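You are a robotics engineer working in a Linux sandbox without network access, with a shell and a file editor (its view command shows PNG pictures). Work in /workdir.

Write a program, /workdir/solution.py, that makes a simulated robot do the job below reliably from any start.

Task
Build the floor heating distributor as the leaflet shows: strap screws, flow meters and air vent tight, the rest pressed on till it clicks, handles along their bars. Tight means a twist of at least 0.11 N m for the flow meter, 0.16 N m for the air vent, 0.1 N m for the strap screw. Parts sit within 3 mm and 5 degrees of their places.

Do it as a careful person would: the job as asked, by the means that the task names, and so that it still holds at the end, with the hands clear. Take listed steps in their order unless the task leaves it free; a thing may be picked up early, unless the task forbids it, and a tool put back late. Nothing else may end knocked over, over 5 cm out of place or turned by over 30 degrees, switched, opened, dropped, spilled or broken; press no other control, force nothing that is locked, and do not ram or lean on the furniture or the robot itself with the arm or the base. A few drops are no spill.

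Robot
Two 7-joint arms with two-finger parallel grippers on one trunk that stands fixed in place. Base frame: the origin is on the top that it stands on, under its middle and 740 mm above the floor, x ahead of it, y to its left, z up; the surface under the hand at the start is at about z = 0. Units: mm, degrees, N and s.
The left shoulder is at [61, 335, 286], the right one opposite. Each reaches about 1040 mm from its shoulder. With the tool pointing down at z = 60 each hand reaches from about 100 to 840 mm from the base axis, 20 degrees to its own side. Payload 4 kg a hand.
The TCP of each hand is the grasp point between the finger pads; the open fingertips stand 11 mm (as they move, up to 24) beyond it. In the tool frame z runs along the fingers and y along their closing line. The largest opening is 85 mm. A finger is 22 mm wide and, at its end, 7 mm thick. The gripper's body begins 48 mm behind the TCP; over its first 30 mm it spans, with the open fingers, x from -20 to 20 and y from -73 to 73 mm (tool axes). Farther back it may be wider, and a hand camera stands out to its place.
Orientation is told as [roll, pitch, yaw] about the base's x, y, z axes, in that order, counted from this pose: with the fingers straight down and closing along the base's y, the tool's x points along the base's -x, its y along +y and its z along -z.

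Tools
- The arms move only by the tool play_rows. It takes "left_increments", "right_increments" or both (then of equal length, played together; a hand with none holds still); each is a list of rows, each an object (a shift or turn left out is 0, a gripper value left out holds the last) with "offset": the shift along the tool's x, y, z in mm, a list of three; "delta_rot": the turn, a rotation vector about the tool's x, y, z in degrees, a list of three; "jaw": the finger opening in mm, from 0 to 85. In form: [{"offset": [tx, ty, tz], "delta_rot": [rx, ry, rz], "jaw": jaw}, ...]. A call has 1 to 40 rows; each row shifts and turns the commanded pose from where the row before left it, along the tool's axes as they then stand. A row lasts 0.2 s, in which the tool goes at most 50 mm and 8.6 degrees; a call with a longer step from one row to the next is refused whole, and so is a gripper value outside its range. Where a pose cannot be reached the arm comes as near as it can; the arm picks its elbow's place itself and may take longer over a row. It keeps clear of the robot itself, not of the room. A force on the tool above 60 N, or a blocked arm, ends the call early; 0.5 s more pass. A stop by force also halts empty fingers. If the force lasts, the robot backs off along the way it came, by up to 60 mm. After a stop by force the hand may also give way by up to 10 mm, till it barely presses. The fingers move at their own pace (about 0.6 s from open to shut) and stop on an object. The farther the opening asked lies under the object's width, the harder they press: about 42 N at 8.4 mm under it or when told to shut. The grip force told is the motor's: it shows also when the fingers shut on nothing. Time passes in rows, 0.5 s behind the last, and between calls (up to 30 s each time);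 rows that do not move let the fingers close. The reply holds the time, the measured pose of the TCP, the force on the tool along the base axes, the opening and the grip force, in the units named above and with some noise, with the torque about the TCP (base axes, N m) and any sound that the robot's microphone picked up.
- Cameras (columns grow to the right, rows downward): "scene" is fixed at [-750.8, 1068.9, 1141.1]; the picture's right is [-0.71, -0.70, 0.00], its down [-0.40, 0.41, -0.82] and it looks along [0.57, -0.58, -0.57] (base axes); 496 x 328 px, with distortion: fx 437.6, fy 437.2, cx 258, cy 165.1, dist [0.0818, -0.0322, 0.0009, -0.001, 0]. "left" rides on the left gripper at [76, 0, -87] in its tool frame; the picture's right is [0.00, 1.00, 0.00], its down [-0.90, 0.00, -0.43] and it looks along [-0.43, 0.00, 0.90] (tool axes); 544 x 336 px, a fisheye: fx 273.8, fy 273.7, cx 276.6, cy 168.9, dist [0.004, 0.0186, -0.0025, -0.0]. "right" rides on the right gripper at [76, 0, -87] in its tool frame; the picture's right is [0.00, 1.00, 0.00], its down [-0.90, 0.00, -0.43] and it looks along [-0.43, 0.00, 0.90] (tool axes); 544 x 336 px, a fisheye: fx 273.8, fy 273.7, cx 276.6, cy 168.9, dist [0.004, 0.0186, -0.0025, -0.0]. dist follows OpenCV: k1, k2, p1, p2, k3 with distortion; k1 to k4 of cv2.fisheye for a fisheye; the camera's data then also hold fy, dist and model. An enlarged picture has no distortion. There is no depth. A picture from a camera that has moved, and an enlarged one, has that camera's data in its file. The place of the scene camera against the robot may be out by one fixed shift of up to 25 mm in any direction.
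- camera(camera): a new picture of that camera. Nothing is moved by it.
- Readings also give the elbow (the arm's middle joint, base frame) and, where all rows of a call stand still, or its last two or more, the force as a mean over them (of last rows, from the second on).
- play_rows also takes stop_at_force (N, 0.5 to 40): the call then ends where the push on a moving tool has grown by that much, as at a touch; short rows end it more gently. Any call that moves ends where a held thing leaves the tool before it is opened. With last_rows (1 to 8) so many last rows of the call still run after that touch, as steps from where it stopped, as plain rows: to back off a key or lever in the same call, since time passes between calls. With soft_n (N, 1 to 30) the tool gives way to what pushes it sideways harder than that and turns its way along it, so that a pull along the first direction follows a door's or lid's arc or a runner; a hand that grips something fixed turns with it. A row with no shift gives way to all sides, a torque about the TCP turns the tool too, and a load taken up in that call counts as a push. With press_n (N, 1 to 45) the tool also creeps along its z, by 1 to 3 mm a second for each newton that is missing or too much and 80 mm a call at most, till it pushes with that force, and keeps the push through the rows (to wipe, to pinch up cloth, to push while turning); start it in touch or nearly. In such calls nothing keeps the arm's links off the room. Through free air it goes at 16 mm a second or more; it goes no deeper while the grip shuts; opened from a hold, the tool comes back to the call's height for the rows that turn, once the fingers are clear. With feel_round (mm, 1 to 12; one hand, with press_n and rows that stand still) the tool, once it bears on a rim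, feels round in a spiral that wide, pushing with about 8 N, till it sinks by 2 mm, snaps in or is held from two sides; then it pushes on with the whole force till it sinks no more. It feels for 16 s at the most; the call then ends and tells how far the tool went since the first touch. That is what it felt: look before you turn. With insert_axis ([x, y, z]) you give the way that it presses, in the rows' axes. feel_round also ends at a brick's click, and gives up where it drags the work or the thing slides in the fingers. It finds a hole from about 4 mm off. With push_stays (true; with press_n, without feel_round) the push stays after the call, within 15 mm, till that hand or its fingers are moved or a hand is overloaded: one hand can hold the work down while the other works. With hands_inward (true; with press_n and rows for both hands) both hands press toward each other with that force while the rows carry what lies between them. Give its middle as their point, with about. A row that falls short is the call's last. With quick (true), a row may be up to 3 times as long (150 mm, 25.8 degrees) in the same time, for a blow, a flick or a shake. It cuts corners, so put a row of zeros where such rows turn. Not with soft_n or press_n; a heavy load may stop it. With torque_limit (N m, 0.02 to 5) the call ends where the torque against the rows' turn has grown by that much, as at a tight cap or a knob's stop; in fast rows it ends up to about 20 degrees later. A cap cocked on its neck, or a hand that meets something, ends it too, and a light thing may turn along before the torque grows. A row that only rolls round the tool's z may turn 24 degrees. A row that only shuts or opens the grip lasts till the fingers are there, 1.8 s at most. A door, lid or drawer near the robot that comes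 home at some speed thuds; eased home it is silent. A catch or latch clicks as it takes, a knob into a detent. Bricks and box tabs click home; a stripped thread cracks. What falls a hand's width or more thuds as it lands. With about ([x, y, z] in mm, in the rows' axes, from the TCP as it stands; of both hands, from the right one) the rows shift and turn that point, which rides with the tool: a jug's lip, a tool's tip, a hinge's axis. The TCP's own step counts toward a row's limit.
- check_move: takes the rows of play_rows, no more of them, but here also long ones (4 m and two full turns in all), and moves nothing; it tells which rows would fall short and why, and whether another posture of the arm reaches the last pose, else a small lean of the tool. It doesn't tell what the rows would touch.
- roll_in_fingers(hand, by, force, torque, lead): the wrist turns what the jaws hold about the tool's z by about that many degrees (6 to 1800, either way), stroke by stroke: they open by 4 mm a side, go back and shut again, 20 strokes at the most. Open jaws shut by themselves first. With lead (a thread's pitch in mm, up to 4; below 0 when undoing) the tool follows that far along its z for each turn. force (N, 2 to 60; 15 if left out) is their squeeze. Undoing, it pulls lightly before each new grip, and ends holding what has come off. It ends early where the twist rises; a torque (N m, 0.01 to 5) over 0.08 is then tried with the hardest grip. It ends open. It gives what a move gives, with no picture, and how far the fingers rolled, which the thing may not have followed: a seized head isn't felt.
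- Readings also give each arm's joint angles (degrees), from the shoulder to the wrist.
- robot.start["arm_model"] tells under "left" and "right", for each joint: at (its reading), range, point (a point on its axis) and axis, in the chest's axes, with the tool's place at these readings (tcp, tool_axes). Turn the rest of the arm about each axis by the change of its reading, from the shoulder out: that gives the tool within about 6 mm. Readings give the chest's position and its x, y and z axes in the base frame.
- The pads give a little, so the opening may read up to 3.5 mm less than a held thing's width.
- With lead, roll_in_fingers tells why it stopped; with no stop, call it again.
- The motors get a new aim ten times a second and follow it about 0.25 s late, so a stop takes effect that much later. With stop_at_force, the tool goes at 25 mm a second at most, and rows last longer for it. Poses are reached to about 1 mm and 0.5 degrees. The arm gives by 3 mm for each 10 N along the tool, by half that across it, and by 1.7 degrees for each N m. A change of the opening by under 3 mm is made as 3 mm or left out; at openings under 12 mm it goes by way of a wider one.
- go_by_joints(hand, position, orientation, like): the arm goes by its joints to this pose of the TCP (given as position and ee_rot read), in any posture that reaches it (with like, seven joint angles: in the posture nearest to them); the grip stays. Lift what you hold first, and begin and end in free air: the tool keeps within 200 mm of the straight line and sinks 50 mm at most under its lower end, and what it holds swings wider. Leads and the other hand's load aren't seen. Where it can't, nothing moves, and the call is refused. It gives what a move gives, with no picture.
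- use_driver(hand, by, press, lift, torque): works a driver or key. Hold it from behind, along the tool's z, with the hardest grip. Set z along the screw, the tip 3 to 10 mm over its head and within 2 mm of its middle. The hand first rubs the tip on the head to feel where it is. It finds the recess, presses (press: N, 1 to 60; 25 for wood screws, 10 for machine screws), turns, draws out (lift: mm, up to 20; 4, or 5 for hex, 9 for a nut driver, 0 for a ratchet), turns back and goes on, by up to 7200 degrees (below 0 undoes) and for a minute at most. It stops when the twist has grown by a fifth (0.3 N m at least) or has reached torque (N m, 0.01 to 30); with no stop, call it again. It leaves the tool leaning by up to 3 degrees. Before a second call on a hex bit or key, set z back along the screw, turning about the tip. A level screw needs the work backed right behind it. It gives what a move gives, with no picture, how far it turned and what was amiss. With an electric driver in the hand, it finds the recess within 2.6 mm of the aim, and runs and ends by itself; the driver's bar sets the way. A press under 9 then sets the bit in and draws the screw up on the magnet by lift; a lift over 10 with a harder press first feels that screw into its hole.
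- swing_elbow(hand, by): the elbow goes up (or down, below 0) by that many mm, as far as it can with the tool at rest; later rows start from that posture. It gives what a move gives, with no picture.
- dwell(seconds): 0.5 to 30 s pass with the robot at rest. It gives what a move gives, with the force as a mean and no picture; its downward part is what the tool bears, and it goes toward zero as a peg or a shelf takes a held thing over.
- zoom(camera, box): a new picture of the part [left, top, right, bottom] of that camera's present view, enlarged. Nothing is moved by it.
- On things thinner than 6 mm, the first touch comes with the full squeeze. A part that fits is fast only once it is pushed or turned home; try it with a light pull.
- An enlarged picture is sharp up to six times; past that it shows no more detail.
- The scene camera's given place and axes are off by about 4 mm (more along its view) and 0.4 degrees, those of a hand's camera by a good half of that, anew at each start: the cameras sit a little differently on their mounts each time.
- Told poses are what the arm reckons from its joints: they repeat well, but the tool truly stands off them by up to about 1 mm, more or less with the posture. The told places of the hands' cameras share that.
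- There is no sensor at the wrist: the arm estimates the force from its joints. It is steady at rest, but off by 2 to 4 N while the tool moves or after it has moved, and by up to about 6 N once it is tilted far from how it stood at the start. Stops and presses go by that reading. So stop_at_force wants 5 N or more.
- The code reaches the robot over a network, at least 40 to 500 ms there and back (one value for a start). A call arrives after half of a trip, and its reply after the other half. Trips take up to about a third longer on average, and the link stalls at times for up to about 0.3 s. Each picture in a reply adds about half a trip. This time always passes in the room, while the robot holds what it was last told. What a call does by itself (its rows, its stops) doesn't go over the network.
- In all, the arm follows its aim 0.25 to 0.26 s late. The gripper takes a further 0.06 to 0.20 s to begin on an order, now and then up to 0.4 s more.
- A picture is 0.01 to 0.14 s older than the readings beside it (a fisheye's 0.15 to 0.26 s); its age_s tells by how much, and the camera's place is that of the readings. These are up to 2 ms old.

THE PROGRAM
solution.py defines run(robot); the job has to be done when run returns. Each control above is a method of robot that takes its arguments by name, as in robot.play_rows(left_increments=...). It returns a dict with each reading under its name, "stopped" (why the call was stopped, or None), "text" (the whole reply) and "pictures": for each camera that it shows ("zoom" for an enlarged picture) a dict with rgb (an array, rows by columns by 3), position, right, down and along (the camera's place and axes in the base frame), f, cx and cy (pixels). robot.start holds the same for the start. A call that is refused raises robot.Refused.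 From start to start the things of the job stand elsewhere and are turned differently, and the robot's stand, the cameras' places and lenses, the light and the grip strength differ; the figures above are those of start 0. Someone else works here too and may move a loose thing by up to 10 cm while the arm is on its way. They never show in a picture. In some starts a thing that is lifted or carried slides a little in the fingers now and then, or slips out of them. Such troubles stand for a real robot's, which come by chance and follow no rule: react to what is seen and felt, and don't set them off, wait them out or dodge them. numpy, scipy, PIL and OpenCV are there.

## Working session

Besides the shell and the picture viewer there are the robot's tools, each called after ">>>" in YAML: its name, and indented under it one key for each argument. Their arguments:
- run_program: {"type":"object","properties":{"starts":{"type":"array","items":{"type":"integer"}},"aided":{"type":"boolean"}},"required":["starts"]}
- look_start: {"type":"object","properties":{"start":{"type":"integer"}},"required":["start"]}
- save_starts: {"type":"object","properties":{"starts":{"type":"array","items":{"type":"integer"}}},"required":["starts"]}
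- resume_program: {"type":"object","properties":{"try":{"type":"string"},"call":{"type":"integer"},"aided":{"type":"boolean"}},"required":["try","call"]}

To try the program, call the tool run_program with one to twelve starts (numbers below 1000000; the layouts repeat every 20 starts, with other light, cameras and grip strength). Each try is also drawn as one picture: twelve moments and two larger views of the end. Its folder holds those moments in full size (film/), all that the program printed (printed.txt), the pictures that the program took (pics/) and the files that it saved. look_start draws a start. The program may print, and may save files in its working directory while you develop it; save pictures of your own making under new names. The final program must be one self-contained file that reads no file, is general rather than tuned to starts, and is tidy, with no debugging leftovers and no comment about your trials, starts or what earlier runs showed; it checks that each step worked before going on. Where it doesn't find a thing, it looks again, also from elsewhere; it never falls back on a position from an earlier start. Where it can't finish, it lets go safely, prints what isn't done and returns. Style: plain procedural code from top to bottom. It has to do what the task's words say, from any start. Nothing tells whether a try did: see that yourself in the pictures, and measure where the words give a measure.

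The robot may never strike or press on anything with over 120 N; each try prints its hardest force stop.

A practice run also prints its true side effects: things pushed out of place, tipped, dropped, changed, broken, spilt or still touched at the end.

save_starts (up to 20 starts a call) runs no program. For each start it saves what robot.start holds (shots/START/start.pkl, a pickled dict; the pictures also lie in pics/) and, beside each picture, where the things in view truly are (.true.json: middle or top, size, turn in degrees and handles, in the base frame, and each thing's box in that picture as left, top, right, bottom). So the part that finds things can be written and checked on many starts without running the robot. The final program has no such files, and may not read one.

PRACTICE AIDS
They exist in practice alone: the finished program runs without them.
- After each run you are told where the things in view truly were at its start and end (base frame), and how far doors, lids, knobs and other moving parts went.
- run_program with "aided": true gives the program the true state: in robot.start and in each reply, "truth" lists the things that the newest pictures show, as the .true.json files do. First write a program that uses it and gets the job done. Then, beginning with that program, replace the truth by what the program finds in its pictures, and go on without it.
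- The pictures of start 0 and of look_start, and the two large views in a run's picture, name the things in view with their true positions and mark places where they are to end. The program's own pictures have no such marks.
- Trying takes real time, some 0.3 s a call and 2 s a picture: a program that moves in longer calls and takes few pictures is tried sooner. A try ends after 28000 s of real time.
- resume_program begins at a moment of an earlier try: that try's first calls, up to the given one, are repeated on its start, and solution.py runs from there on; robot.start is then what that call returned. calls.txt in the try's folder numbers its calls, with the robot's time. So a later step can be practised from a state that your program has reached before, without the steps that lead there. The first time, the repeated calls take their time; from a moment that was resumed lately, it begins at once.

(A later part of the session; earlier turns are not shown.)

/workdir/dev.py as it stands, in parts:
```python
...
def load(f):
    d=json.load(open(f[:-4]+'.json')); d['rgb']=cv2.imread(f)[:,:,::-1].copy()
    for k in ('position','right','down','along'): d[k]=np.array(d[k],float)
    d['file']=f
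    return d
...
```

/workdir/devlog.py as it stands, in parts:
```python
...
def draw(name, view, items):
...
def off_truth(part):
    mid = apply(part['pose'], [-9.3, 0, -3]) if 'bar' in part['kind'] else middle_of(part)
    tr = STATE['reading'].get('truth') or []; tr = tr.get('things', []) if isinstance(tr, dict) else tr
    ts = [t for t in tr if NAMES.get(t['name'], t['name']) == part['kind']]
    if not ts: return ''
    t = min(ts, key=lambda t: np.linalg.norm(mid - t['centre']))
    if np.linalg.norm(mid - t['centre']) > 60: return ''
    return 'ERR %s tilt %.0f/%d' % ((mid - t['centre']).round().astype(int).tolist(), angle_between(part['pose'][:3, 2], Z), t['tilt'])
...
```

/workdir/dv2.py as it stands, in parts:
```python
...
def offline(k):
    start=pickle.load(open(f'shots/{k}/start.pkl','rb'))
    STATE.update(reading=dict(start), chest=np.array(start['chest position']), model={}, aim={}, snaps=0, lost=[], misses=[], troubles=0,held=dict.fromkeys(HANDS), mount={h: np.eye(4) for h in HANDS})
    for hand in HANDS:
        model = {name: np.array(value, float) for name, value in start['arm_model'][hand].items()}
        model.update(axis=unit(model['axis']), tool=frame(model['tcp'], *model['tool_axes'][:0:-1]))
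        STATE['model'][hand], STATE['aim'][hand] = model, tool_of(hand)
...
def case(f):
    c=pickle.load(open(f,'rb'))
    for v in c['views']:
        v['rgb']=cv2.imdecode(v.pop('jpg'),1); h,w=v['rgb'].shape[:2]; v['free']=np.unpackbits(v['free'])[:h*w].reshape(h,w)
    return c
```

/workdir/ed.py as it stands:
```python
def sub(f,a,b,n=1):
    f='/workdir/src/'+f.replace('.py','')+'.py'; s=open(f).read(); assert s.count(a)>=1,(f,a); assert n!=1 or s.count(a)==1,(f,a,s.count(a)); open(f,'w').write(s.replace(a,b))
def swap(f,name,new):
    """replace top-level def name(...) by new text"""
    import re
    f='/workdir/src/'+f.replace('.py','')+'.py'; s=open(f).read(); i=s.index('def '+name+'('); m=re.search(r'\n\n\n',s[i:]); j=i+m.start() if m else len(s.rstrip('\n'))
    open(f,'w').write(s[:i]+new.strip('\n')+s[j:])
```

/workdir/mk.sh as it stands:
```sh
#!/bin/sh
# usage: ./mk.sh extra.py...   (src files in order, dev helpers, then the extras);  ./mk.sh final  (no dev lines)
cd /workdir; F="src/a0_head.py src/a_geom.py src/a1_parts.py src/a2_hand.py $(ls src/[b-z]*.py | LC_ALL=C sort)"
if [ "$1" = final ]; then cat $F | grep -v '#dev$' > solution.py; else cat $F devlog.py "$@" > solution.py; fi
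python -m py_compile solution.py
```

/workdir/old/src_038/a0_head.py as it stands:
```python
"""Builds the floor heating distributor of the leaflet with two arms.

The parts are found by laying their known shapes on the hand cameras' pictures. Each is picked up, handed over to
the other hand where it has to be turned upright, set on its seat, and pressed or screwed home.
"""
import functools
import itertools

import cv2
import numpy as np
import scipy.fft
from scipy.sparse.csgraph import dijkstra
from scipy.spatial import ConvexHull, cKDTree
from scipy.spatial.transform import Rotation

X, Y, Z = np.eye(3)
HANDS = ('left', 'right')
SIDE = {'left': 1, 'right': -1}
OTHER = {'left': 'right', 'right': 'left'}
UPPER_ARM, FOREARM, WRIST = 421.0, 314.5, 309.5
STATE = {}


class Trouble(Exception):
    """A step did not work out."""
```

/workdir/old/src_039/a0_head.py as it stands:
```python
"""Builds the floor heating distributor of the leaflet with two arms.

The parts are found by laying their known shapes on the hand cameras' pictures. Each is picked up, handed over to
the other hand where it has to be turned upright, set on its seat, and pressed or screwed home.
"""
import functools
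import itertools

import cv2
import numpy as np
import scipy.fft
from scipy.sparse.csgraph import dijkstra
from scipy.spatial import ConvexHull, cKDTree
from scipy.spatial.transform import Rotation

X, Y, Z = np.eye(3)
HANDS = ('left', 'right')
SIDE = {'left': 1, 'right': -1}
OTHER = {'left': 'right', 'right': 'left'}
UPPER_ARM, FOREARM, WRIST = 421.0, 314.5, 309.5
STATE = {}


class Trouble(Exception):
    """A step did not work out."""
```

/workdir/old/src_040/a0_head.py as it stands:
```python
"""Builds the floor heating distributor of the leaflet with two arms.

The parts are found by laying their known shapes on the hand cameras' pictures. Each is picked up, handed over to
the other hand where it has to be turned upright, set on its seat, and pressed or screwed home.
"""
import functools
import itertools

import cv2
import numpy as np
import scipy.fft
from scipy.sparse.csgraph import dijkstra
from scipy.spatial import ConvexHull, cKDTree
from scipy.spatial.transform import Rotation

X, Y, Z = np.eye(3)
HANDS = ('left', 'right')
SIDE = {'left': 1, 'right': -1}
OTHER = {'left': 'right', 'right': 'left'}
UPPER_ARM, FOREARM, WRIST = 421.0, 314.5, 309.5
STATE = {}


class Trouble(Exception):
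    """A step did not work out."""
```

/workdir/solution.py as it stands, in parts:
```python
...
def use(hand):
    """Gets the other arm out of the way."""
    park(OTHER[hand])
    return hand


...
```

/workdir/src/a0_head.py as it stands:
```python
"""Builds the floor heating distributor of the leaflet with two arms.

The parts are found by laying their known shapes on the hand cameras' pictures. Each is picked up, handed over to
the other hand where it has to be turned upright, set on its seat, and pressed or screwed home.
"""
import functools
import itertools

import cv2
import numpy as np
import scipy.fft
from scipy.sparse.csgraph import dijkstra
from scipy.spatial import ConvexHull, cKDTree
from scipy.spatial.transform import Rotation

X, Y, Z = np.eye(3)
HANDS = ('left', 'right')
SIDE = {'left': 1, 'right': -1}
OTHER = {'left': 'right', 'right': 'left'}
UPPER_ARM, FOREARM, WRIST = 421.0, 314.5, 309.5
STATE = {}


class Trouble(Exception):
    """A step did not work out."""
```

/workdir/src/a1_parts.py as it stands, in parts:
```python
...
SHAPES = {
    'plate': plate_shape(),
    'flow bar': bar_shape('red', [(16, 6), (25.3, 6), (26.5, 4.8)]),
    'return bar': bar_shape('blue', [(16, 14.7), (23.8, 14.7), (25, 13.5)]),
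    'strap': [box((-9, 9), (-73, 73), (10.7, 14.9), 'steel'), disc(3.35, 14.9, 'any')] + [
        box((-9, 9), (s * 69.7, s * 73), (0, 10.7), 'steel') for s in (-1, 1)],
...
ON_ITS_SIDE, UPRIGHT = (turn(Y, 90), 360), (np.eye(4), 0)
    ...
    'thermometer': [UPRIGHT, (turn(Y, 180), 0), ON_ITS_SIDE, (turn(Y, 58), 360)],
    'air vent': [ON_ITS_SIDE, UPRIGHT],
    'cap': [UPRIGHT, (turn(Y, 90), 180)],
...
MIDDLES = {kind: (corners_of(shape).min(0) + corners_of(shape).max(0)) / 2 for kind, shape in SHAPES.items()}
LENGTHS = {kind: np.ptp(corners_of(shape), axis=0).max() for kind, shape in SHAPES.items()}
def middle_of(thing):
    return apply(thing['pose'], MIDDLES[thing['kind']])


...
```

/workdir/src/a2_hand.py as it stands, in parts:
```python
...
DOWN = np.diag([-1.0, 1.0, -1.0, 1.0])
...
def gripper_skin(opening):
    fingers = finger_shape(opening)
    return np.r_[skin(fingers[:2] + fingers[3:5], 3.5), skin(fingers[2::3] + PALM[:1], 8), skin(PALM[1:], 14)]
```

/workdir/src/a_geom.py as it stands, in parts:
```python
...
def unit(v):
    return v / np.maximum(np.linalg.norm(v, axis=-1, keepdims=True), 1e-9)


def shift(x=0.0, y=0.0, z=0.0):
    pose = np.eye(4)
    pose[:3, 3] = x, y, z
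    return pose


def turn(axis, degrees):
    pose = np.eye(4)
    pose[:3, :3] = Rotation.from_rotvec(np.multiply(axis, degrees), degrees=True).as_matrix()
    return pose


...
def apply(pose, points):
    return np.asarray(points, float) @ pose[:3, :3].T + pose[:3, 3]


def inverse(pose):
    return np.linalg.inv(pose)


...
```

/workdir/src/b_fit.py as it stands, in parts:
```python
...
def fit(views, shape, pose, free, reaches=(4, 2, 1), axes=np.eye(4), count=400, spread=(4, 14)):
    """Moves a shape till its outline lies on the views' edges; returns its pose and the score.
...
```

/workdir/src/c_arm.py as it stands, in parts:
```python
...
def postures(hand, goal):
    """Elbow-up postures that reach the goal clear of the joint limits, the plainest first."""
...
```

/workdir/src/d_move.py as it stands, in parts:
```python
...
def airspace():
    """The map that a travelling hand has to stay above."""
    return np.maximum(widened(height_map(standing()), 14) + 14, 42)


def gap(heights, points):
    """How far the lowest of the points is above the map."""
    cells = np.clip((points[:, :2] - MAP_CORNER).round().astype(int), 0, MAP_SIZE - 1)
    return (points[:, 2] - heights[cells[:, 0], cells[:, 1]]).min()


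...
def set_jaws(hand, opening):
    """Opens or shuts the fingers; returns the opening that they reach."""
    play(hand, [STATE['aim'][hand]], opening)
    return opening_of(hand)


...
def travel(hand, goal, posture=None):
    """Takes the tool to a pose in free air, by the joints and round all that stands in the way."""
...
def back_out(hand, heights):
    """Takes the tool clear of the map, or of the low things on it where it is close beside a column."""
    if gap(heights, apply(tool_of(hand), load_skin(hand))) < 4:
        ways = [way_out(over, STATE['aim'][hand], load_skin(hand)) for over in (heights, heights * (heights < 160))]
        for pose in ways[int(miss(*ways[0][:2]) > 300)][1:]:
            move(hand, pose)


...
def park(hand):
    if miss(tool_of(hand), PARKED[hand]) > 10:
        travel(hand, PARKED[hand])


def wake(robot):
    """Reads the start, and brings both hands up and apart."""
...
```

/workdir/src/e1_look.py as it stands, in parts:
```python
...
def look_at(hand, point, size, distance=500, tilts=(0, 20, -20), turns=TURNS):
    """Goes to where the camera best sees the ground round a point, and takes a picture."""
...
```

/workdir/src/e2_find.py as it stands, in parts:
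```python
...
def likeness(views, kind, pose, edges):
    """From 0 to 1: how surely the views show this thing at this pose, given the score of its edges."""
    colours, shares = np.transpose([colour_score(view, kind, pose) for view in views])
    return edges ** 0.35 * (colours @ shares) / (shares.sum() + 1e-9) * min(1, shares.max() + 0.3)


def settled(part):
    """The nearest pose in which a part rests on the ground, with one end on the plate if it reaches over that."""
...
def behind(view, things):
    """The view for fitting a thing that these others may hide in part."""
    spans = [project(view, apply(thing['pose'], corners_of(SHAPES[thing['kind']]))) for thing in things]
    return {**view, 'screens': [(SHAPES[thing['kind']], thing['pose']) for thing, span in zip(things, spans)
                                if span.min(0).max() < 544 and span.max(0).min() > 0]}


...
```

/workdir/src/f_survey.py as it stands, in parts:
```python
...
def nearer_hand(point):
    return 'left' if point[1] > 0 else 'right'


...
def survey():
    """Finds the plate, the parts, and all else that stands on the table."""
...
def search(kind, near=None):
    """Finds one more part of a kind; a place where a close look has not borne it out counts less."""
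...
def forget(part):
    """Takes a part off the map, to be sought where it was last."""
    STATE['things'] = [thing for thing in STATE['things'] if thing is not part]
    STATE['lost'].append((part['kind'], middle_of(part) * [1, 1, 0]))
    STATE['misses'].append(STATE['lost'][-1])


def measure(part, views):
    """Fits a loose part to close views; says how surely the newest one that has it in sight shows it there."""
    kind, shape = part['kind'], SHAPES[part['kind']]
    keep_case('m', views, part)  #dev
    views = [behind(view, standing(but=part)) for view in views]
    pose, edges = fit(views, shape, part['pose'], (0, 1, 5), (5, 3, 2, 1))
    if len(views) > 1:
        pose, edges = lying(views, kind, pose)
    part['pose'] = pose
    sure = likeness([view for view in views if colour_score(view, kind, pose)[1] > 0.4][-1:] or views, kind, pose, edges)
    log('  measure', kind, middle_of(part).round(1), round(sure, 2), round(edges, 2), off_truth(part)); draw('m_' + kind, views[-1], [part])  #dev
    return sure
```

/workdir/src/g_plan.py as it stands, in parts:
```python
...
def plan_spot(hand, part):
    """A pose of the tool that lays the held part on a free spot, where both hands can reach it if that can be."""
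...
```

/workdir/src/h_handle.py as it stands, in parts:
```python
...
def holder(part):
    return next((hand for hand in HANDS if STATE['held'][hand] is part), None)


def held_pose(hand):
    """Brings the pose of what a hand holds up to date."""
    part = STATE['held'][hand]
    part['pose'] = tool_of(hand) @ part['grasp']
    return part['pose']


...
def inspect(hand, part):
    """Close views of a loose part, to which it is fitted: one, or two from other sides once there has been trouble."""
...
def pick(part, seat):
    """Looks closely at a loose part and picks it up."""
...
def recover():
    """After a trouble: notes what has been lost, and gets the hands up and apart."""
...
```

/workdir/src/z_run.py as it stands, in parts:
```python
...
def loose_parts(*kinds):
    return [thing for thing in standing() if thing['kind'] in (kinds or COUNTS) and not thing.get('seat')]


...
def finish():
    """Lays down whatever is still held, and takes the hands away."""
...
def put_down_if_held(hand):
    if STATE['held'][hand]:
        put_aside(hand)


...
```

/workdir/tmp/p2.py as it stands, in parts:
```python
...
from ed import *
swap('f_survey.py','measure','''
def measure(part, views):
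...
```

View /workdir/tmp/m.png

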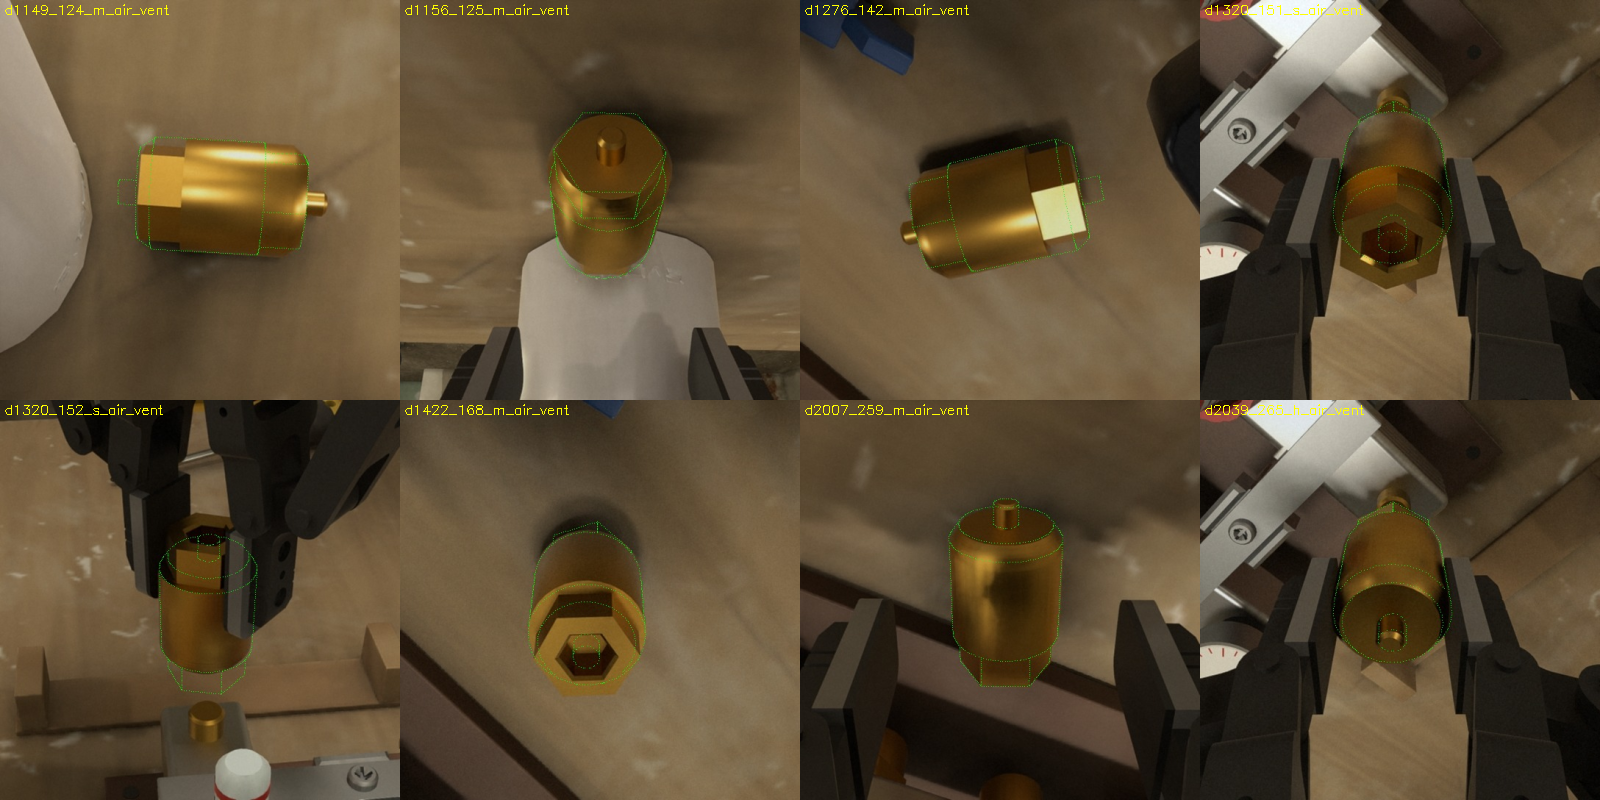

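```bash
cd /workdir; cat src/g_plan.py src/a2_hand.py; grep -h 'measure cap' runs/03[89]*/log.txt runs/040*/log.txt | awk '{printf "%s ", $7" "$8" "$9";"}'
```

```text
# ---------------------------------------------------------------- planning how to take a part to its seat

def bar_pinches(top):
    return [((x, 0, 0), Y, 34, 15, 'fit') for x in (-10, -45)] + [((0, 0, top / 2 - 19.6), Z, top + 39.2, 11, 'any')]


# Where a part can be pinched: the point between the pads, the closing line (None: any line across the axis), the
# width there, how far the fingertips go past the point, and the use: to fit the part, or with the pads' edge alone.
HANDLE_PINCHES = [((0, 0, 7), Y, 18, 5, 'fit'), ((-26, 0, 14), Y, 6, 5, 'edge'), ((0, 0, 14.7), X, 53, 4, 'any')]
PINCHES = {
    'flow bar': bar_pinches(26.5), 'return bar': bar_pinches(25),
    'strap': [((0, y, 12.8), X, 18, 2.2, 'fit' if abs(y) < 30 else 'any') for y in (-27, 27, -46, 46, -62, 62)] + [
        ((0, y, 12.8), Z, 4, 6, 'any') for y in (0, -45, 45)],
    'screw': [((0, 0, 17.5), None, 10.5, 4.4, 'fit'), ((0, 0, -3), None, 5, 2, 'edge'), ((0, 0, 10), Z, 20, 4, 'any'),
              ((0, 0, 1), None, 5, 6, 'any')],
    'flow meter': [((0, 0, 45), None, 15, 15, 'fit'), ((0, 0, 8), None, 25, 10, 'any'), ((0, 0, 30), Z, 61, 8, 'any')],
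    'lock ring': [((0, 0, 7.5), None, 29, 5.5, 'fit'), ((0, 0, 7.5), Z, 15, 8, 'any')],
    'actuator': [((0, 0, 35), None, 40, 7, 'fit'), ((0, 0, 12), None, 40, 12, 'any'), ((0, 0, 26), Z, 52, 8, 'any')],
    'thermometer': [((0, 0, 19), None, 40, 7, 'fit'), ((0, 0, 13), Z, 26.5, 8, 'any')],
    'air vent': [((0, 0, 35), None, 32, 8, 'fit'), ((0, 0, 11), None, 32, 12, 'any'), ((0, 0, 26), Z, 53, 8, 'any')],
    'cap': [((0, 0, 8), None, 14, 6, 'fit'), ((0, 0, 11), None, 14, 3, 'fit'), ((0, 0, -6), None, 14, 5, 'edge')],
    'red handle': HANDLE_PINCHES, 'blue handle': HANDLE_PINCHES,
}
PITCHES = (0, 15, -15, 30, -30, 42, -42, 52, -52)
PAD = 11.0


def descent(hand, way):
    """A posture at the last of these poses from which the arm can come back along them to the first; or None."""
    if not 255 < np.linalg.norm(wrist_reach(hand, way[0])) < 715:
        return None
    poses = [pose for high, low in zip(way[::-1], way[-2::-1]) for pose in between(high, low)]
    for joints in itertools.islice(postures(hand, way[-1]), 3):
        track = rehearse(hand, joints, poses)
        if track and all(arms_clear(hand, q, parked_balls(OTHER[hand]), 28) for q in (joints, track[-1])):
            return joints
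    return None


def awkwardness(hand, tool):
    """Grows as the arm has to fold up or stretch out, and as the wrist has to twist."""
    reach = wrist_reach(hand, tool)
    twist = abs(wrap(heading(tool[:3, 0]) - heading(reach)))
    return (max(0, 300 - np.linalg.norm(reach)) / 30 + max(0, np.linalg.norm(reach) - 560) / 60
            + twist / 400 + max(0, twist - 130) / 20)


def pinch_poses(part):
    """Each way to pinch a part where it lies, and by how much the tool may be raised from there."""
    pose, axis = part['pose'], part['pose'][:3, 2]
    down = -axis if axis[2] > 0.94 else -Z
    for number, (point, line, width, depth, purpose) in enumerate(PINCHES[part['kind']]):
        if line is None and abs(axis[2]) > 0.9:
            lines = [unit(np.cross(axis, turn(Z, yaw)[:3, 0])) for yaw in range(0, 360, 15)]
        else:
            lines = [s * (unit(np.cross(axis, Z)) if line is None else pose[:3, :3] @ line) for s in (1, -1)]
        inward = unit(middle_of(part) - apply(pose, point)) * (purpose == 'edge')
        for closing, pitch in itertools.product(lines, [0] if purpose == 'edge' else PITCHES):
            if line is Z and abs(closing[2]) < 0.25 and LENGTHS[part['kind']] < 100:
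                closing = unit(closing * [1, 1, 0])
            if abs(closing[2]) < 0.72 and inward[2] > -0.6:
                tool = frame(apply(pose, point) + (PAD - depth) * Z, down - closing * (down @ closing), closing)
                tool = tool @ turn(Y, pitch) @ shift(z=PAD - fingertip(width))
                spare = max((PAD - min(depth - 1.5, 2.5)) / np.abs(tool[2, :3]).max() - (PAD - depth), 2)
                yield {'tool': tool, 'width': width, 'spare': spare, 'number': number, 'rough': False,
                       'cost': abs(pitch) / 12 + number / 10 + 3 * abs(closing[2]) + 2 * (inward @ tool[:3, 0] < 0),
                       'direct': purpose == 'fit' and angle_between(tool[:3, 2], -axis) < (16 if 'bar' in part['kind'] else 3)}


def rough_pinches(part):
    """Ways to take a part anyhow from above, which will do to get it out of a corner or a bad pose."""
    kind, pose, middle = part['kind'], part['pose'], middle_of(part)
    points = apply(pose, SKINS[kind])
    if 'bar' in kind:
        tips = [shift(*apply(pose, [-25, 0, 0]) - 17 * Z) @ turn(Z, heading(pose[:3, 0]) + yaw) for yaw in (0, 180)]
        points, spare = apply(pose, SKINS[kind][np.abs(SKINS[kind][:, 0] + 25) < 9]), 5
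    else:
        tips = [shift(*middle[:2], points[:, 2].min() + 1) @ turn(Z, yaw) @ shift(offset)
                for yaw in range(0, 360, 15) for offset in (0, 5, -5, 9, -9)]
        spare = middle[2] - points[:, 2].min() - 3
    for tip in tips:
        local = apply(inverse(tip), points)
        across = local[np.abs(local[:, 0]) < PAD, 1]
        width, aside = float(np.ptp(across).round()) if len(across) else 99, np.linalg.norm(tip[:2, 3] - middle[:2])
        for pitch in (0, 25, -25, 45, -45)[:(width < 70) * (5 if aside < 1 or 'bar' in kind else 1)]:
            edge = PAD * pitch / 45 * ('bar' not in kind)
            tool = tip @ shift(0, across.min() + np.ptp(across) / 2, (PAD - abs(edge)) * np.sin(np.radians(abs(pitch))))
            yield {'tool': tool @ DOWN @ turn(Y, pitch) @ shift(edge, 0, -fingertip(width)), 'width': width,
                   'spare': spare, 'number': -1, 'rough': True, 'direct': False,
                   'cost': 8 + aside / 6 + width / 30 + abs(pitch) / 12}


def pinch_options(part, others):
    """The pinches for which the gripper has room; tight ones cost more."""
    own, heights, poses = height_map([part]), height_map(others), [*pinch_poses(part), *rough_pinches(part)]
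    for margin, slack, cost in ((6, 9, 0), (3, 5, 1.5), (1, 2.5, 4)):
        around = widened(heights, margin)
        both, cramped = np.maximum(around, own), []
        for pinch in poses:
            opening = min(round(pinch['width'] + 2 * slack), 85)
            lack = 0.8 - min(gap(both, apply(pinch['tool'], gripper_skin(opening))),
                             gap(around, apply(pinch['tool'], gripper_skin(round(pinch['width'])))))
            if lack < pinch['spare']:
                yield {**pinch, 'tool': shift(z=max(lack, 0)) @ pinch['tool'], 'opening': opening,
                       'centred': inverse(pinch['tool']) @ part['pose'], 'cost': pinch['cost'] + cost + max(lack, 0) / 5}
            if lack > min(pinch['spare'], 2):
                cramped.append(pinch)
        poses = cramped


def place_of(seat):
    return seat['host']['part']['pose'] @ seat['local']


def plan_seating(hand, part, seat):
    """The turn about the seat's axis at which this hand can best set the part on it; or None."""
    tilt = angle_between(part['grasp'][:3, 2], -Z)
    if tilt > (4 if part['kind'] == 'strap' else 17):
        return None
    if 'maps' not in seat:
        heights = height_map([thing for thing in standing() if thing.get('seat') or thing['kind'] not in COUNTS])
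        seat['maps'] = [widened(heights, margin) for margin in (6, 0)]
    place = shift(z=SEATING[part['kind']][0] * (part['kind'] in TIGHT)) @ place_of(seat)
    tools = {spin: place @ turn(Z, spin) @ inverse(part['grasp']) for spin in range(0, 360, SPINS[part['kind']])}
    for heights, spin in itertools.product(seat['maps'], sorted(tools, key=lambda s: awkwardness(hand, tools[s]))):
        if (gap(heights, apply(tools[spin], gripper_skin(round(part['width'] + 8)))) > -2.5 * (tilt < 4)
                and descent(hand, [tools[spin], shift(z=80) @ tools[spin]]) is not None):
            return spin
    return None


def grippers_clear(giver_opening, taker_opening, relative):
    """Whether the taker can come to this pose in the giver's frame, and the giver back off, without touching."""
    for pose in [relative @ shift(z=-back) for back in (0, 15, 30, 60)] + [shift(z=back) @ relative for back in (20, 50)]:
        points = apply(pose, gripper_skin(round(taker_opening)))
        for p in finger_shape(round(giver_opening)) + PALM:
            if ((points @ p['planes'][:, :3].T + p['planes'][:, 3]).max(1) < 1.0).any():
                return False
    return True


def meeting_spots(part):
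    """Where the hands may meet, best first: low beside the plate, where a part that slips is found again."""
    plate = things_of('plate')[0]['pose']
    spots = [apply(plate, [x, side * y, 125]) for x in (10, 70) for y in (335, 395) for side in (1, -1)]
    spots.sort(key=lambda spot: np.linalg.norm(spot - middle_of(part)) + 2 * abs(spot[1]))
    return spots[:4] + [(340, 0, 240), (390, 0, 280)]


def meeting(giver, part, hold):
    """Where the giver's tool goes for a handover, and the postures of both arms; or None."""
    taker, relative, heights = OTHER[giver], part['grasp'] @ hold, airspace()
    apart = SIDE[giver] * (relative[:3, 2] - Z)
    up = -(relative[:3, 2] + Z) + 0.05 * X
    local = frame(apply(relative, [0, 0, 20]) / 2, up - unit(apart) * (up @ unit(apart)), apart)
    points = [apply(pose @ shift(z=-back), gripper_skin(85)) for pose in (np.eye(4), relative) for back in (0, 130)]
    points = np.concatenate(points + [apply(part['grasp'], SKINS[part['kind']])])
    for spot, yaw in itertools.product(meeting_spots(part), (0, 25, -25)):
        tool = shift(*spot) @ turn(Z, yaw) @ inverse(local)
        far = tool @ relative @ shift(z=-130)
        if gap(heights, apply(tool, points)) < 8:
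            continue
        first = next((q for q in itertools.islice(postures(giver, tool), 3)
                      if rehearse(giver, q, between(tool, tool @ shift(z=-130)))), None)
        second = next((q for q in itertools.islice(postures(taker, far), 3)
                       if rehearse(taker, q, between(far, tool @ relative))), None)
        if first is None or second is None:
            continue
        near = follow(taker, second, tool @ relative, 8)
        if (near is not None and arms_clear(taker, second, skeleton(giver, first), 30)
                and arms_clear(giver, first, parked_balls(taker), 28) and arms_clear(taker, near, parked_balls(giver), 28)):
            return tool, first, second
    return None


def plan_handover(giver, part, seat):
    """How the other hand can take the part along its axis so as to fit it; or None."""
    if angle_between(part['grasp'][:3, 2], -Z) < 70:
        return None
    for (point, line, width, depth, purpose), sign in itertools.product(PINCHES[part['kind']], (1, -1)):
        closing = sign * (np.cross(Z, part['grasp'][1, :3] + 1e-3) if line is None else line)
        hold = frame(point + (fingertip(width) - depth) * Z, -Z, closing)
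        if (purpose == 'fit'
                and all(grippers_clear(part['width'] + more, width + more, part['grasp'] @ hold) for more in (0, 12))
                and plan_seating(OTHER[giver], {**part, 'grasp': inverse(hold), 'width': width}, seat) is not None
                and (place := meeting(giver, part, hold))):
            return {'hold': hold, 'width': width, 'meeting': place}
    return None


def plan_pick(part, seat, others):
    """The best hand and pinch for a part: one that leads to its seat if there is any; or None."""
    options = [{**option, 'hand': hand} for option in pinch_options(part, others) for hand in HANDS]
    for option in options:
        option['cost'] += awkwardness(option['hand'], option['tool']) + sum(
            2 + 5 * (miss(tool, option['tool']) < 12) for hand, tool in part.get('tried', []) if hand == option['hand'])
    best, heights = None, airspace()
    for option in sorted(options, key=lambda o: o['cost']):
        if best and (seat is None or option['cost'] > best['cost'] + 4):
            break
        hand, held = option['hand'], {**part, 'grasp': inverse(option['tool']) @ part['pose'], 'width': option['width']}
        leads_on = option['direct'] or angle_between(held['grasp'][:3, 2], -Z) >= 70 and not option['rough']
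        ways = (way_out(heights, option['tool'], gripper_skin(option['opening']), spare) for spare in (0, 40))
        if (leads_on or not best) and all(descent(hand, way) is not None for way in ways):
            if seat and leads_on and (plan_seating(hand, held, seat) is not None if option['direct'] else plan_handover(hand, held, seat)):
                return {**option, 'leads on': True}
            best = best or {**option, 'leads on': False}
    return best


def plan_spot(hand, part):
    """A pose of the tool that lays the held part on a free spot, where both hands can reach it if that can be."""
    hanging = DOWN @ part['grasp']
    hanging, up = shift(*-hanging[:3, 3]) @ hanging, hanging[:3, :3] @ resting_up(part['kind'], part['up'], 3)
    heights, plate = widened(height_map(standing()), 22), things_of('plate')[0]['pose'][:2, 3]
    spots = np.array([spot for spot in itertools.product(range(120, 680, 20), range(-760, 760, 20)) if on_table(spot, 60)])
    reaches = np.linalg.norm(spots[:, None] - [[60, 335], [60, -335]], axis=2)
    costs = (np.linalg.norm(spots - tool_of(hand)[:2, 3], axis=1) + 8 * np.maximum(290 - reaches, 0).sum(1)
             + 3 * np.maximum(reaches - 600, 0).sum(1) + 8 * np.maximum(60 - (np.abs(spots - plate) - [95, 170]).max(1), 0))
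    costs += 300 * (widened(heights, 60)[tuple((spots - MAP_CORNER).T)] > 60)
    costs += sum(400 * (np.linalg.norm(spots - spot, axis=1) < 70) for spot in part.get('spots', []))
    points = gripper_skin(round(min(part['width'] + 10, 85)))
    for most in (54, 30, 0):
        turns = [rested(part['kind'], turn(Z, yaw) @ tipped(up, Z, most) @ hanging) for yaw in range(0, 360, 30)]
        if apply(turns[0] @ inverse(part['grasp']), points)[:, 2].min() < -3 and most:
            continue
        for spot in spots[np.argsort(costs)]:
            poses = [shift(*spot) @ pose for pose in turns]
            poses = [pose for pose in poses if gap(heights, apply(pose, SKINS[part['kind']][::3]) * [1, 1, 0]) == 0]
            for tool in sorted((pose @ inverse(part['grasp']) for pose in poses), key=lambda t: awkwardness(hand, t)):
                lack = 0.5 - gap(heights, apply(tool, points))
                if lack < (12 if most else 40) and descent(hand, [tool, shift(z=110) @ tool]) is not None:
                    part.setdefault('spots', []).append(spot)
                    return shift(z=max(lack, 0)) @ tool
    raise Trouble(f'there is no free spot for the {part["kind"]}')


# ---------------------------------------------------------------- the gripper, in the tool's frame

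DOWN = np.diag([-1.0, 1.0, -1.0, 1.0])
CAMERA = frame([76, 0, -87], [-0.4305, 0, 0.9026], [-0.9026, 0, -0.4305])
PALM = [box((-19.5, 19.5), (-42, 42), (-100, -48), 'black'), lathe([(-360, 47), (-150, 47), (-100, 39)], 'black', 12),
        box((-54, -34), (-20, 20), (-119, -83), 'black'), box((38, 96), (-13, 13), (-120, -83), 'black'),
        box((30, 72), (-45, 45), (-160, -134), 'white')]


def fingertip(opening):
    """How far the fingertips stand beyond the TCP."""
    return np.interp(opening, [20, 30, 40, 50, 60, 70, 85], [24.2, 23.6, 22.7, 21.0, 19.1, 16.5, 11.3])


@functools.cache
def finger_shape(opening):
    half, tip = opening / 2, fingertip(opening)
    links = [(14, half, tip - 37.5), (14, half + 13.5, tip - 37.5), (14, half + 26 + opening / 13, tip - 46),
             (19.5, 68, -58), (19.5, 69, -92), (19.5, 12, -92), (19.5, 12, -50)]
    return [part for s in (-1, 1) for part in (
        box((-11, 11), (s * half, s * (half + 7)), (tip - 37.5, tip), 'black'),
        box((-8, 8), (s * (half + 7), s * (half + 13)), (tip - 37.5, tip - 6), 'black'),
        piece([(side * x, s * y, z) for side in (-1, 1) for x, y, z in links], 'black'))]


@functools.cache
def gripper_skin(opening):
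    fingers = finger_shape(opening)
    return np.r_[skin(fingers[:2] + fingers[3:5], 3.5), skin(fingers[2::3] + PALM[:1], 8), skin(PALM[1:], 14)]
7.0] 0.9 0.89; 7.0] 0.78 0.79; 7.0] 0.9 0.87; 7.0] 0.81 0.76; 7.0] 0.9 0.89; 7.0] 0.7 0.83; 7.0] 0.88 0.89; 7.0] 0.8 0.83; 7.0] 0.84 0.87; 7.0] 0.78 0.72; 7.0] 0.86 0.89; 7.0] 0.76 0.81; 7.0] 0.91 0.89; 7.0] 0.77 0.82; 7.0] 0.92 0.92; 7.0] 0.76 0.74; 7.0] 0.9 0.86; 7.0] 0.74 0.76; 7.0] 0.89 0.86; 7.0] 0.19 0.28; 7.0] 0.05 0.01; 7.0] 0.46 0.84; 7.0] 0.77 0.81; 7.0] 0.89 0.87; 7.0] 0.78 0.8; 7.0] 0.85 0.87; 7.0] 0.77 0.79; 7.0] 0.83 0.87; 7.0] 0.71 0.83; 7.0] 0.87 0.92; 7.0] 0.8 0.78; 7.0] 0.89 0.87; 7.0] 0.79 0.75; 7.0] 0.89 0.87; 7.0] 0.79 0.81; 7.0] 0.89 0.89; 7.0] 0.84 0.85; 7.0] 0.91 0.89; 7.0] 0.7 0.83; 7.0] 0.76 0.9; 7.0] 0.81 0.86; 7.0] 0.86 0.87; 7.0] 0.77 0.8; 7.0] 0.89 0.89; 7.0] 0.81 0.82; 7.0] 0.88 0.85; 7.0] 0.75 0.76; 7.0] 0.88 0.88; 7.0] 0.82 0.75; 7.0] 0.93 0.91; 7.0] 0.71 0.86; 7.0] 0.89 0.87; 7.0] 0.8 0.83; 7.0] 0.77 0.91; 7.0] 0.8 0.85; 
```

```bash
cd /workdir; cat tmp/remeas.py; cat > tmp/rev.py <<'E'
exec(open('/workdir/dv2.py').read())
offline(17)
def log(*a,quiet=False): pass
def reversed_poses(part):
    middle = shift(*MIDDLES[part['kind']])
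    return [settled({**part, 'pose': part['pose'] @ middle @ turn(Y if abs(part['pose'][2,1])>0.7 or abs(part['pose'][2,2])>0.7 else X, 180) @ shift(z=slide) @ inverse(middle)}) for slide in (-5, 0, 5)]
import collections
R=collections.defaultdict(list)
for d in sys.argv[1:]:
    for f in sorted(glob.glob(d+'/c*_m_*.pkl')):
        if 'bar' in f or 'strap' in f or 'ring' in f or 'cap' in f: continue
        c=case(f); part=c['part']; kind=part['kind']; STATE['things']=c['others']; shape=SHAPES[kind]
        views=[behind(v,c['others']) for v in c['views']]
        def sc(g):
            p,e=fit(views,shape,g,(0,1,5),(5,3,2,1)); return likeness(views,kind,p,e),e
        a=sc(part['pose']); bs=[sc(g) for g in reversed_poses(part)]; b=max(bs)
        R[kind].append(a[0]-b[0])
        if a[0]-b[0]<0.04: print(f[5:],len(views),np.round(a,2),np.round(bs,2).tolist())
for k,v in R.items(): print(k,len(v),np.percentile(v,[0,5,25,50]).round(2))
E
(for s in "400 401 402" "403" "404 405 408" "409 410" "415 417 419"; do python tmp/rev.py $(for k in $s; do echo runs/040_start$k; done) > tmp/rev_${s%% *}.txt & done; wait); cat tmp/rev_4*.txt
```

```text
exec(open('/workdir/dv2.py').read())
offline(17)
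L=[]
def log(*a,quiet=False): L.append(a)
for d in sys.argv[1:]:
    old={int(l.split()[1][1:]):l for l in open(d+'/log.txt') if '  measure' in l}
    for f in sorted(glob.glob(d+'/c*_m_*.pkl')):
        c=case(f); STATE['things']=c['others']+[c['part']]; s=measure(c['part'],c['views']); n=int(f.split('/c')[1][:4])
        m=re.search(r'(\[.*?\]) ([\d.]+) ([\d.]+)',old[n]); p=np.array(eval(m[1]))
        if abs(s-float(m[2]))>0.06 or np.abs(p-middle_of(c['part'])).max()>0.8: print(f[5:],len(c['views']),m[2],round(s,2),(middle_of(c['part'])-p).round(1),old[n].split(m[3])[-1].strip())
040_start400/c0172_m_blue_handle.pkl 1 [0.58 0.66] [[0.57, 0.64], [0.57, 0.64], [0.57, 0.64]]
040_start400/c0176_m_blue_handle.pkl 2 [0.39 0.39] [[0.37, 0.35], [0.37, 0.35], [0.37, 0.35]]
040_start400/c0227_m_blue_handle.pkl 2 [0.4  0.32] [[0.39, 0.32], [0.39, 0.32], [0.39, 0.32]]
040_start401/c0410_m_screw.pkl 1 [0.22 0.07] [[0.17, 0.06], [0.2, 0.08], [0.11, 0.03]]
040_start401/c1712_m_blue_handle.pkl 1 [0.87 0.82] [[0.86, 0.78], [0.86, 0.78], [0.86, 0.78]]
040_start401/c1734_m_blue_handle.pkl 1 [0.88 0.83] [[0.86, 0.8], [0.86, 0.8], [0.86, 0.8]]
040_start401/c1774_m_red_handle.pkl 1 [0.92 0.84] [[0.89, 0.78], [0.89, 0.78], [0.89, 0.78]]
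040_start402/c1270_m_blue_handle.pkl 1 [0.88 0.8 ] [[0.86, 0.78], [0.86, 0.78], [0.86, 0.78]]
040_start402/c1293_m_blue_handle.pkl 1 [0.88 0.82] [[0.87, 0.83], [0.87, 0.83], [0.87, 0.83]]
040_start402/c1335_m_red_handle.pkl 1 [0.92 0.84] [[0.89, 0.79], [0.89, 0.79], [0.89, 0.79]]
blue handle 11 [0.   0.   0.01 0.02]
actuator 14 [0.2  0.22 0.28 0.31]
screw 14 [0.02 0.04 0.19 0.26]
flow meter 18 [0.51 0.52 0.54 0.56]
thermometer 4 [0.47 0.47 0.48 0.51]
air vent 4 [0.2  0.21 0.21 0.22]
red handle 6 [0.03 0.03 0.05 0.12]
040_start403/c1149_m_air_vent.pkl 1 [0.6  0.32] [[0.34, 0.13], [0.42, 0.21], [0.78, 0.6]]
040_start403/c1156_m_air_vent.pkl 2 [0.57 0.26] [[0.42, 0.18], [0.68, 0.4], [0.69, 0.41]]
040_start403/c1186_m_air_vent.pkl 2 [0.29 0.07] [[0.26, 0.08], [0.36, 0.14], [0.32, 0.11]]
040_start403/c1190_m_air_vent.pkl 3 [0.61 0.34] [[0.43, 0.22], [0.78, 0.6], [0.78, 0.6]]
040_start403/c1255_m_air_vent.pkl 2 [0.16 0.06] [[0.13, 0.04], [0.13, 0.04], [0.13, 0.04]]
040_start403/c1276_m_air_vent.pkl 2 [0.56 0.29] [[0.4, 0.21], [0.71, 0.48], [0.71, 0.48]]
040_start403/c1282_m_air_vent.pkl 3 [0.56 0.26] [[0.42, 0.2], [0.69, 0.42], [0.69, 0.42]]
040_start403/c2101_m_blue_handle.pkl 1 [0.89 0.84] [[0.86, 0.79], [0.86, 0.79], [0.86, 0.79]]
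040_start403/c2198_m_red_handle.pkl 1 [0.91 0.85] [[0.89, 0.79], [0.89, 0.79], [0.89, 0.79]]
screw 4 [0.21 0.21 0.23 0.26]
flow meter 8 [0.5  0.52 0.55 0.56]
actuator 6 [0.29 0.29 0.3  0.3 ]
thermometer 2 [0.51 0.51 0.52 0.52]
air vent 17 [-0.18 -0.17 -0.12  0.15]
blue handle 4 [0.03 0.04 0.1  0.22]
red handle 2 [0.03 0.03 0.06 0.09]
040_start404/c0537_m_screw.pkl 1 [0.07 0.02] [[0.08, 0.03], [0.08, 0.03], [0.07, 0.02]]
040_start404/c1306_m_blue_handle.pkl 1 [0.89 0.84] [[0.87, 0.79], [0.87, 0.79], [0.87, 0.79]]
040_start404/c1332_m_blue_handle.pkl 1 [0.89 0.83] [[0.86, 0.78], [0.86, 0.78], [0.86, 0.78]]
040_start404/c1373_m_red_handle.pkl 1 [0.9  0.83] [[0.89, 0.8], [0.89, 0.8], [0.89, 0.8]]
040_start405/c1163_m_blue_handle.pkl 1 [0.89 0.82] [[0.86, 0.78], [0.86, 0.78], [0.86, 0.78]]
040_start405/c1196_m_red_handle.pkl 1 [0.89 0.81] [[0.88, 0.78], [0.88, 0.78], [0.88, 0.78]]
040_start408/c1211_m_blue_handle.pkl 1 [0.87 0.81] [[0.85, 0.8], [0.85, 0.8], [0.85, 0.8]]
040_start408/c1249_m_red_handle.pkl 1 [0.91 0.85] [[0.88, 0.79], [0.88, 0.79], [0.88, 0.79]]
screw 15 [-0.01  0.14  0.24  0.27]
flow meter 22 [0.51 0.52 0.53 0.58]
actuator 18 [0.27 0.29 0.31 0.33]
thermometer 6 [0.48 0.48 0.48 0.48]
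air vent 6 [0.18 0.18 0.2  0.21]
blue handle 8 [0.02 0.02 0.03 0.06]
red handle 6 [0.01 0.01 0.02 0.06]
040_start409/c1266_m_blue_handle.pkl 1 [0.89 0.82] [[0.87, 0.8], [0.87, 0.8], [0.87, 0.8]]
040_start409/c1299_m_red_handle.pkl 1 [0.91 0.83] [[0.88, 0.78], [0.88, 0.78], [0.88, 0.78]]
040_start410/c1185_m_blue_handle.pkl 1 [0.89 0.83] [[0.86, 0.78], [0.86, 0.78], [0.86, 0.78]]
040_start410/c1221_m_red_handle.pkl 1 [0.91 0.85] [[0.87, 0.79], [0.87, 0.79], [0.87, 0.79]]
screw 12 [0.17 0.17 0.23 0.25]
flow meter 12 [0.5  0.5  0.54 0.55]
actuator 12 [0.17 0.19 0.23 0.27]
thermometer 4 [0.49 0.49 0.49 0.5 ]
air vent 4 [0.13 0.13 0.15 0.18]
blue handle 4 [0.01 0.02 0.03 0.03]
red handle 4 [0.03 0.03 0.03 0.07]
040_start415/c1196_m_blue_handle.pkl 1 [0.89 0.82] [[0.87, 0.8], [0.87, 0.8], [0.87, 0.8]]
040_start415/c1218_m_blue_handle.pkl 1 [0.9  0.83] [[0.87, 0.78], [0.87, 0.78], [0.87, 0.78]]
040_start415/c1222_m_blue_handle.pkl 2 [0.43 0.34] [[0.42, 0.32], [0.42, 0.32], [0.42, 0.32]]
040_start415/c1232_m_blue_handle.pkl 2 [0.05 0.01] [[0.05, 0.01], [0.05, 0.01], [0.05, 0.01]]
040_start415/c1329_m_red_handle.pkl 1 [0.91 0.83] [[0.89, 0.8], [0.89, 0.8], [0.89, 0.8]]
040_start417/c1235_m_blue_handle.pkl 1 [0.89 0.81] [[0.87, 0.78], [0.87, 0.78], [0.87, 0.78]]
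040_start417/c1269_m_red_handle.pkl 1 [0.9  0.81] [[0.88, 0.79], [0.88, 0.79], [0.88, 0.79]]
040_start419/c1276_m_blue_handle.pkl 1 [0.89 0.82] [[0.88, 0.81], [0.88, 0.81], [0.88, 0.81]]
040_start419/c1311_m_red_handle.pkl 1 [0.91 0.84] [[0.89, 0.79], [0.89, 0.79], [0.89, 0.79]]
screw 24 [0.21 0.21 0.22 0.24]
flow meter 18 [0.5  0.51 0.53 0.55]
actuator 18 [0.22 0.24 0.28 0.29]
thermometer 6 [0.46 0.47 0.48 0.5 ]
air vent 6 [0.14 0.15 0.2  0.23]
blue handle 13 [-0.    0.01  0.02  0.1 ]
red handle 6 [0.02 0.02 0.02 0.06]
```

```bash
cd /workdir; cat > tmp/e.py <<'E'
from ed import *
sub('f_survey','''def measure(part, views):''','''def reversed_poses(part, axis):
    """A small part turned end for end about this axis of its own, and slid a little either way."""
    middle = shift(*MIDDLES[part['kind']])
    return [part['pose'] @ middle @ turn(axis, 180) @ shift(z=slide) @ inverse(middle)
            for slide in (-5, 0, 5) if LENGTHS[part['kind']] < 100]


def measure(part, views):''')
sub('f_survey','''    pose, edges = fit(views, shape, part['pose'], (0, 1, 5), (5, 3, 2, 1))
    if len(views) > 1:''','''    up = part['pose'][2, :3]
    others = [settled({**part, 'pose': pose}) for pose in reversed_poses(part, X if abs(up[2]) > 0.7 else unit(up * [1, 1, 0]))]
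    fits = [fit(views, shape, guess, (0, 1, 5), (5, 3, 2, 1)) for guess in [part['pose']] + others]
    pose, edges = max(fits, key=lambda fitted: likeness(views, kind, *fitted) + 0.04 * (fitted is fits[0]))
    log('  ends', *['%.2f' % likeness(views, kind, *fitted) for fitted in fits], 'FLIP' * (pose is not fits[0][0])) if others else 0  #dev
    if len(views) > 1:''')
sub('a1_parts',"'air vent': [ON_ITS_SIDE, UPRIGHT],","'air vent': [ON_ITS_SIDE, UPRIGHT, (turn(Y, 180), 0)],")
E
python tmp/e.py
cat > t_tumble.py <<'E'

def tumble(hand, rng):
    part = STATE['held'][hand]
    tool = plan_spot(use(hand), part)
    spot = tool[:3, 3] * [1, 1, 0]
    for _ in range(200):
        goal = shift(*spot) @ turn(Z, rng.uniform(-180, 180)) @ DOWN @ turn(Y, rng.uniform(60, 105))
        goal = shift(z=3 - gap(airspace(), apply(goal, gripper_skin(85))) + 5) @ goal
        if goal[2, 3] < 140 and next(postures(hand, goal), None) is not None:
            try:
                travel(hand, goal); break
            except Trouble as t: log('no travel', t)
    log('TUMBLE', part['kind'], goal[:3, 3].round())
    if part['kind'] == 'cap' and not STATE.get('under'):
        STATE['under'] = 1
        held_pose(hand); mid = middle_of(part); ax = part['pose'][:3, 2]
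        v = look_at(OTHER[hand], mid, 60, 220, (60, -60, 45, -45), np.arange(-180, 180, 30) )
        if v: draw('under', v, [])
        park(OTHER[hand])
    set_jaws(hand, 85); held_pose(hand); STATE['held'][hand] = None; forget(part)
    back_out(hand, airspace())


def run(robot):
    wake(robot); survey()
    k = int(abs(robot.start['left_position'][0] * 10)); rng = np.random.default_rng(k)
    kinds = ['cap', 'red handle', 'cap', 'blue handle', 'lock ring', 'thermometer', 'cap', 'red handle', 'air vent', 'screw', 'blue handle', 'actuator', 'cap', 'red handle']
    for kind in kinds:
        for attempt in range(4):
            try:
                STATE['troubles'] = attempt
                while STATE['lost']: search(*STATE['lost'].pop())
                part = loose_parts(kind)[-1]
                pick(part, None)
                tumble(holder(part), rng)
                STATE['troubles'] = 1
                search(*STATE['lost'].pop())
                part = STATE['things'][-1]
                inspect(use(nearer_hand(middle_of(part))), part)
                log('RESULT', kind, off_truth(part))
                break
            except (Trouble, IndexError) as t:
                log('trouble', t)
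                try:
                    recover()
                    for h in HANDS: put_down_if_held(h)
                except Trouble as t: log('trouble2', t)
    finish(); log('end')
E
./mk.sh t_tumble.py; python - <<'E'
import json,glob
t=json.load(open('/workdir/shots/5/pics/000_scene.true.json'))['things']; print([x['name'] for x in t])
print(set(x['name'] for f in glob.glob('/workdir/shots/*/pics/*.true.json') for x in json.load(open(f))['things']))
E
```

```text
['flow bar', 'return bar', 'bracket strap', 'bracket strap', 'flow meter', 'flow meter', 'flow meter', 'lock ring', 'lock ring', 'lock ring', 'valve actuator', 'valve actuator', 'valve actuator', 'red valve handle', 'blue valve handle', 'strap screw']
{'return bar', 'flow bar', 'red valve handle', 'bracket strap', 'flow meter', 'lock ring', 'strap screw', 'blue valve handle', 'valve actuator'}
```

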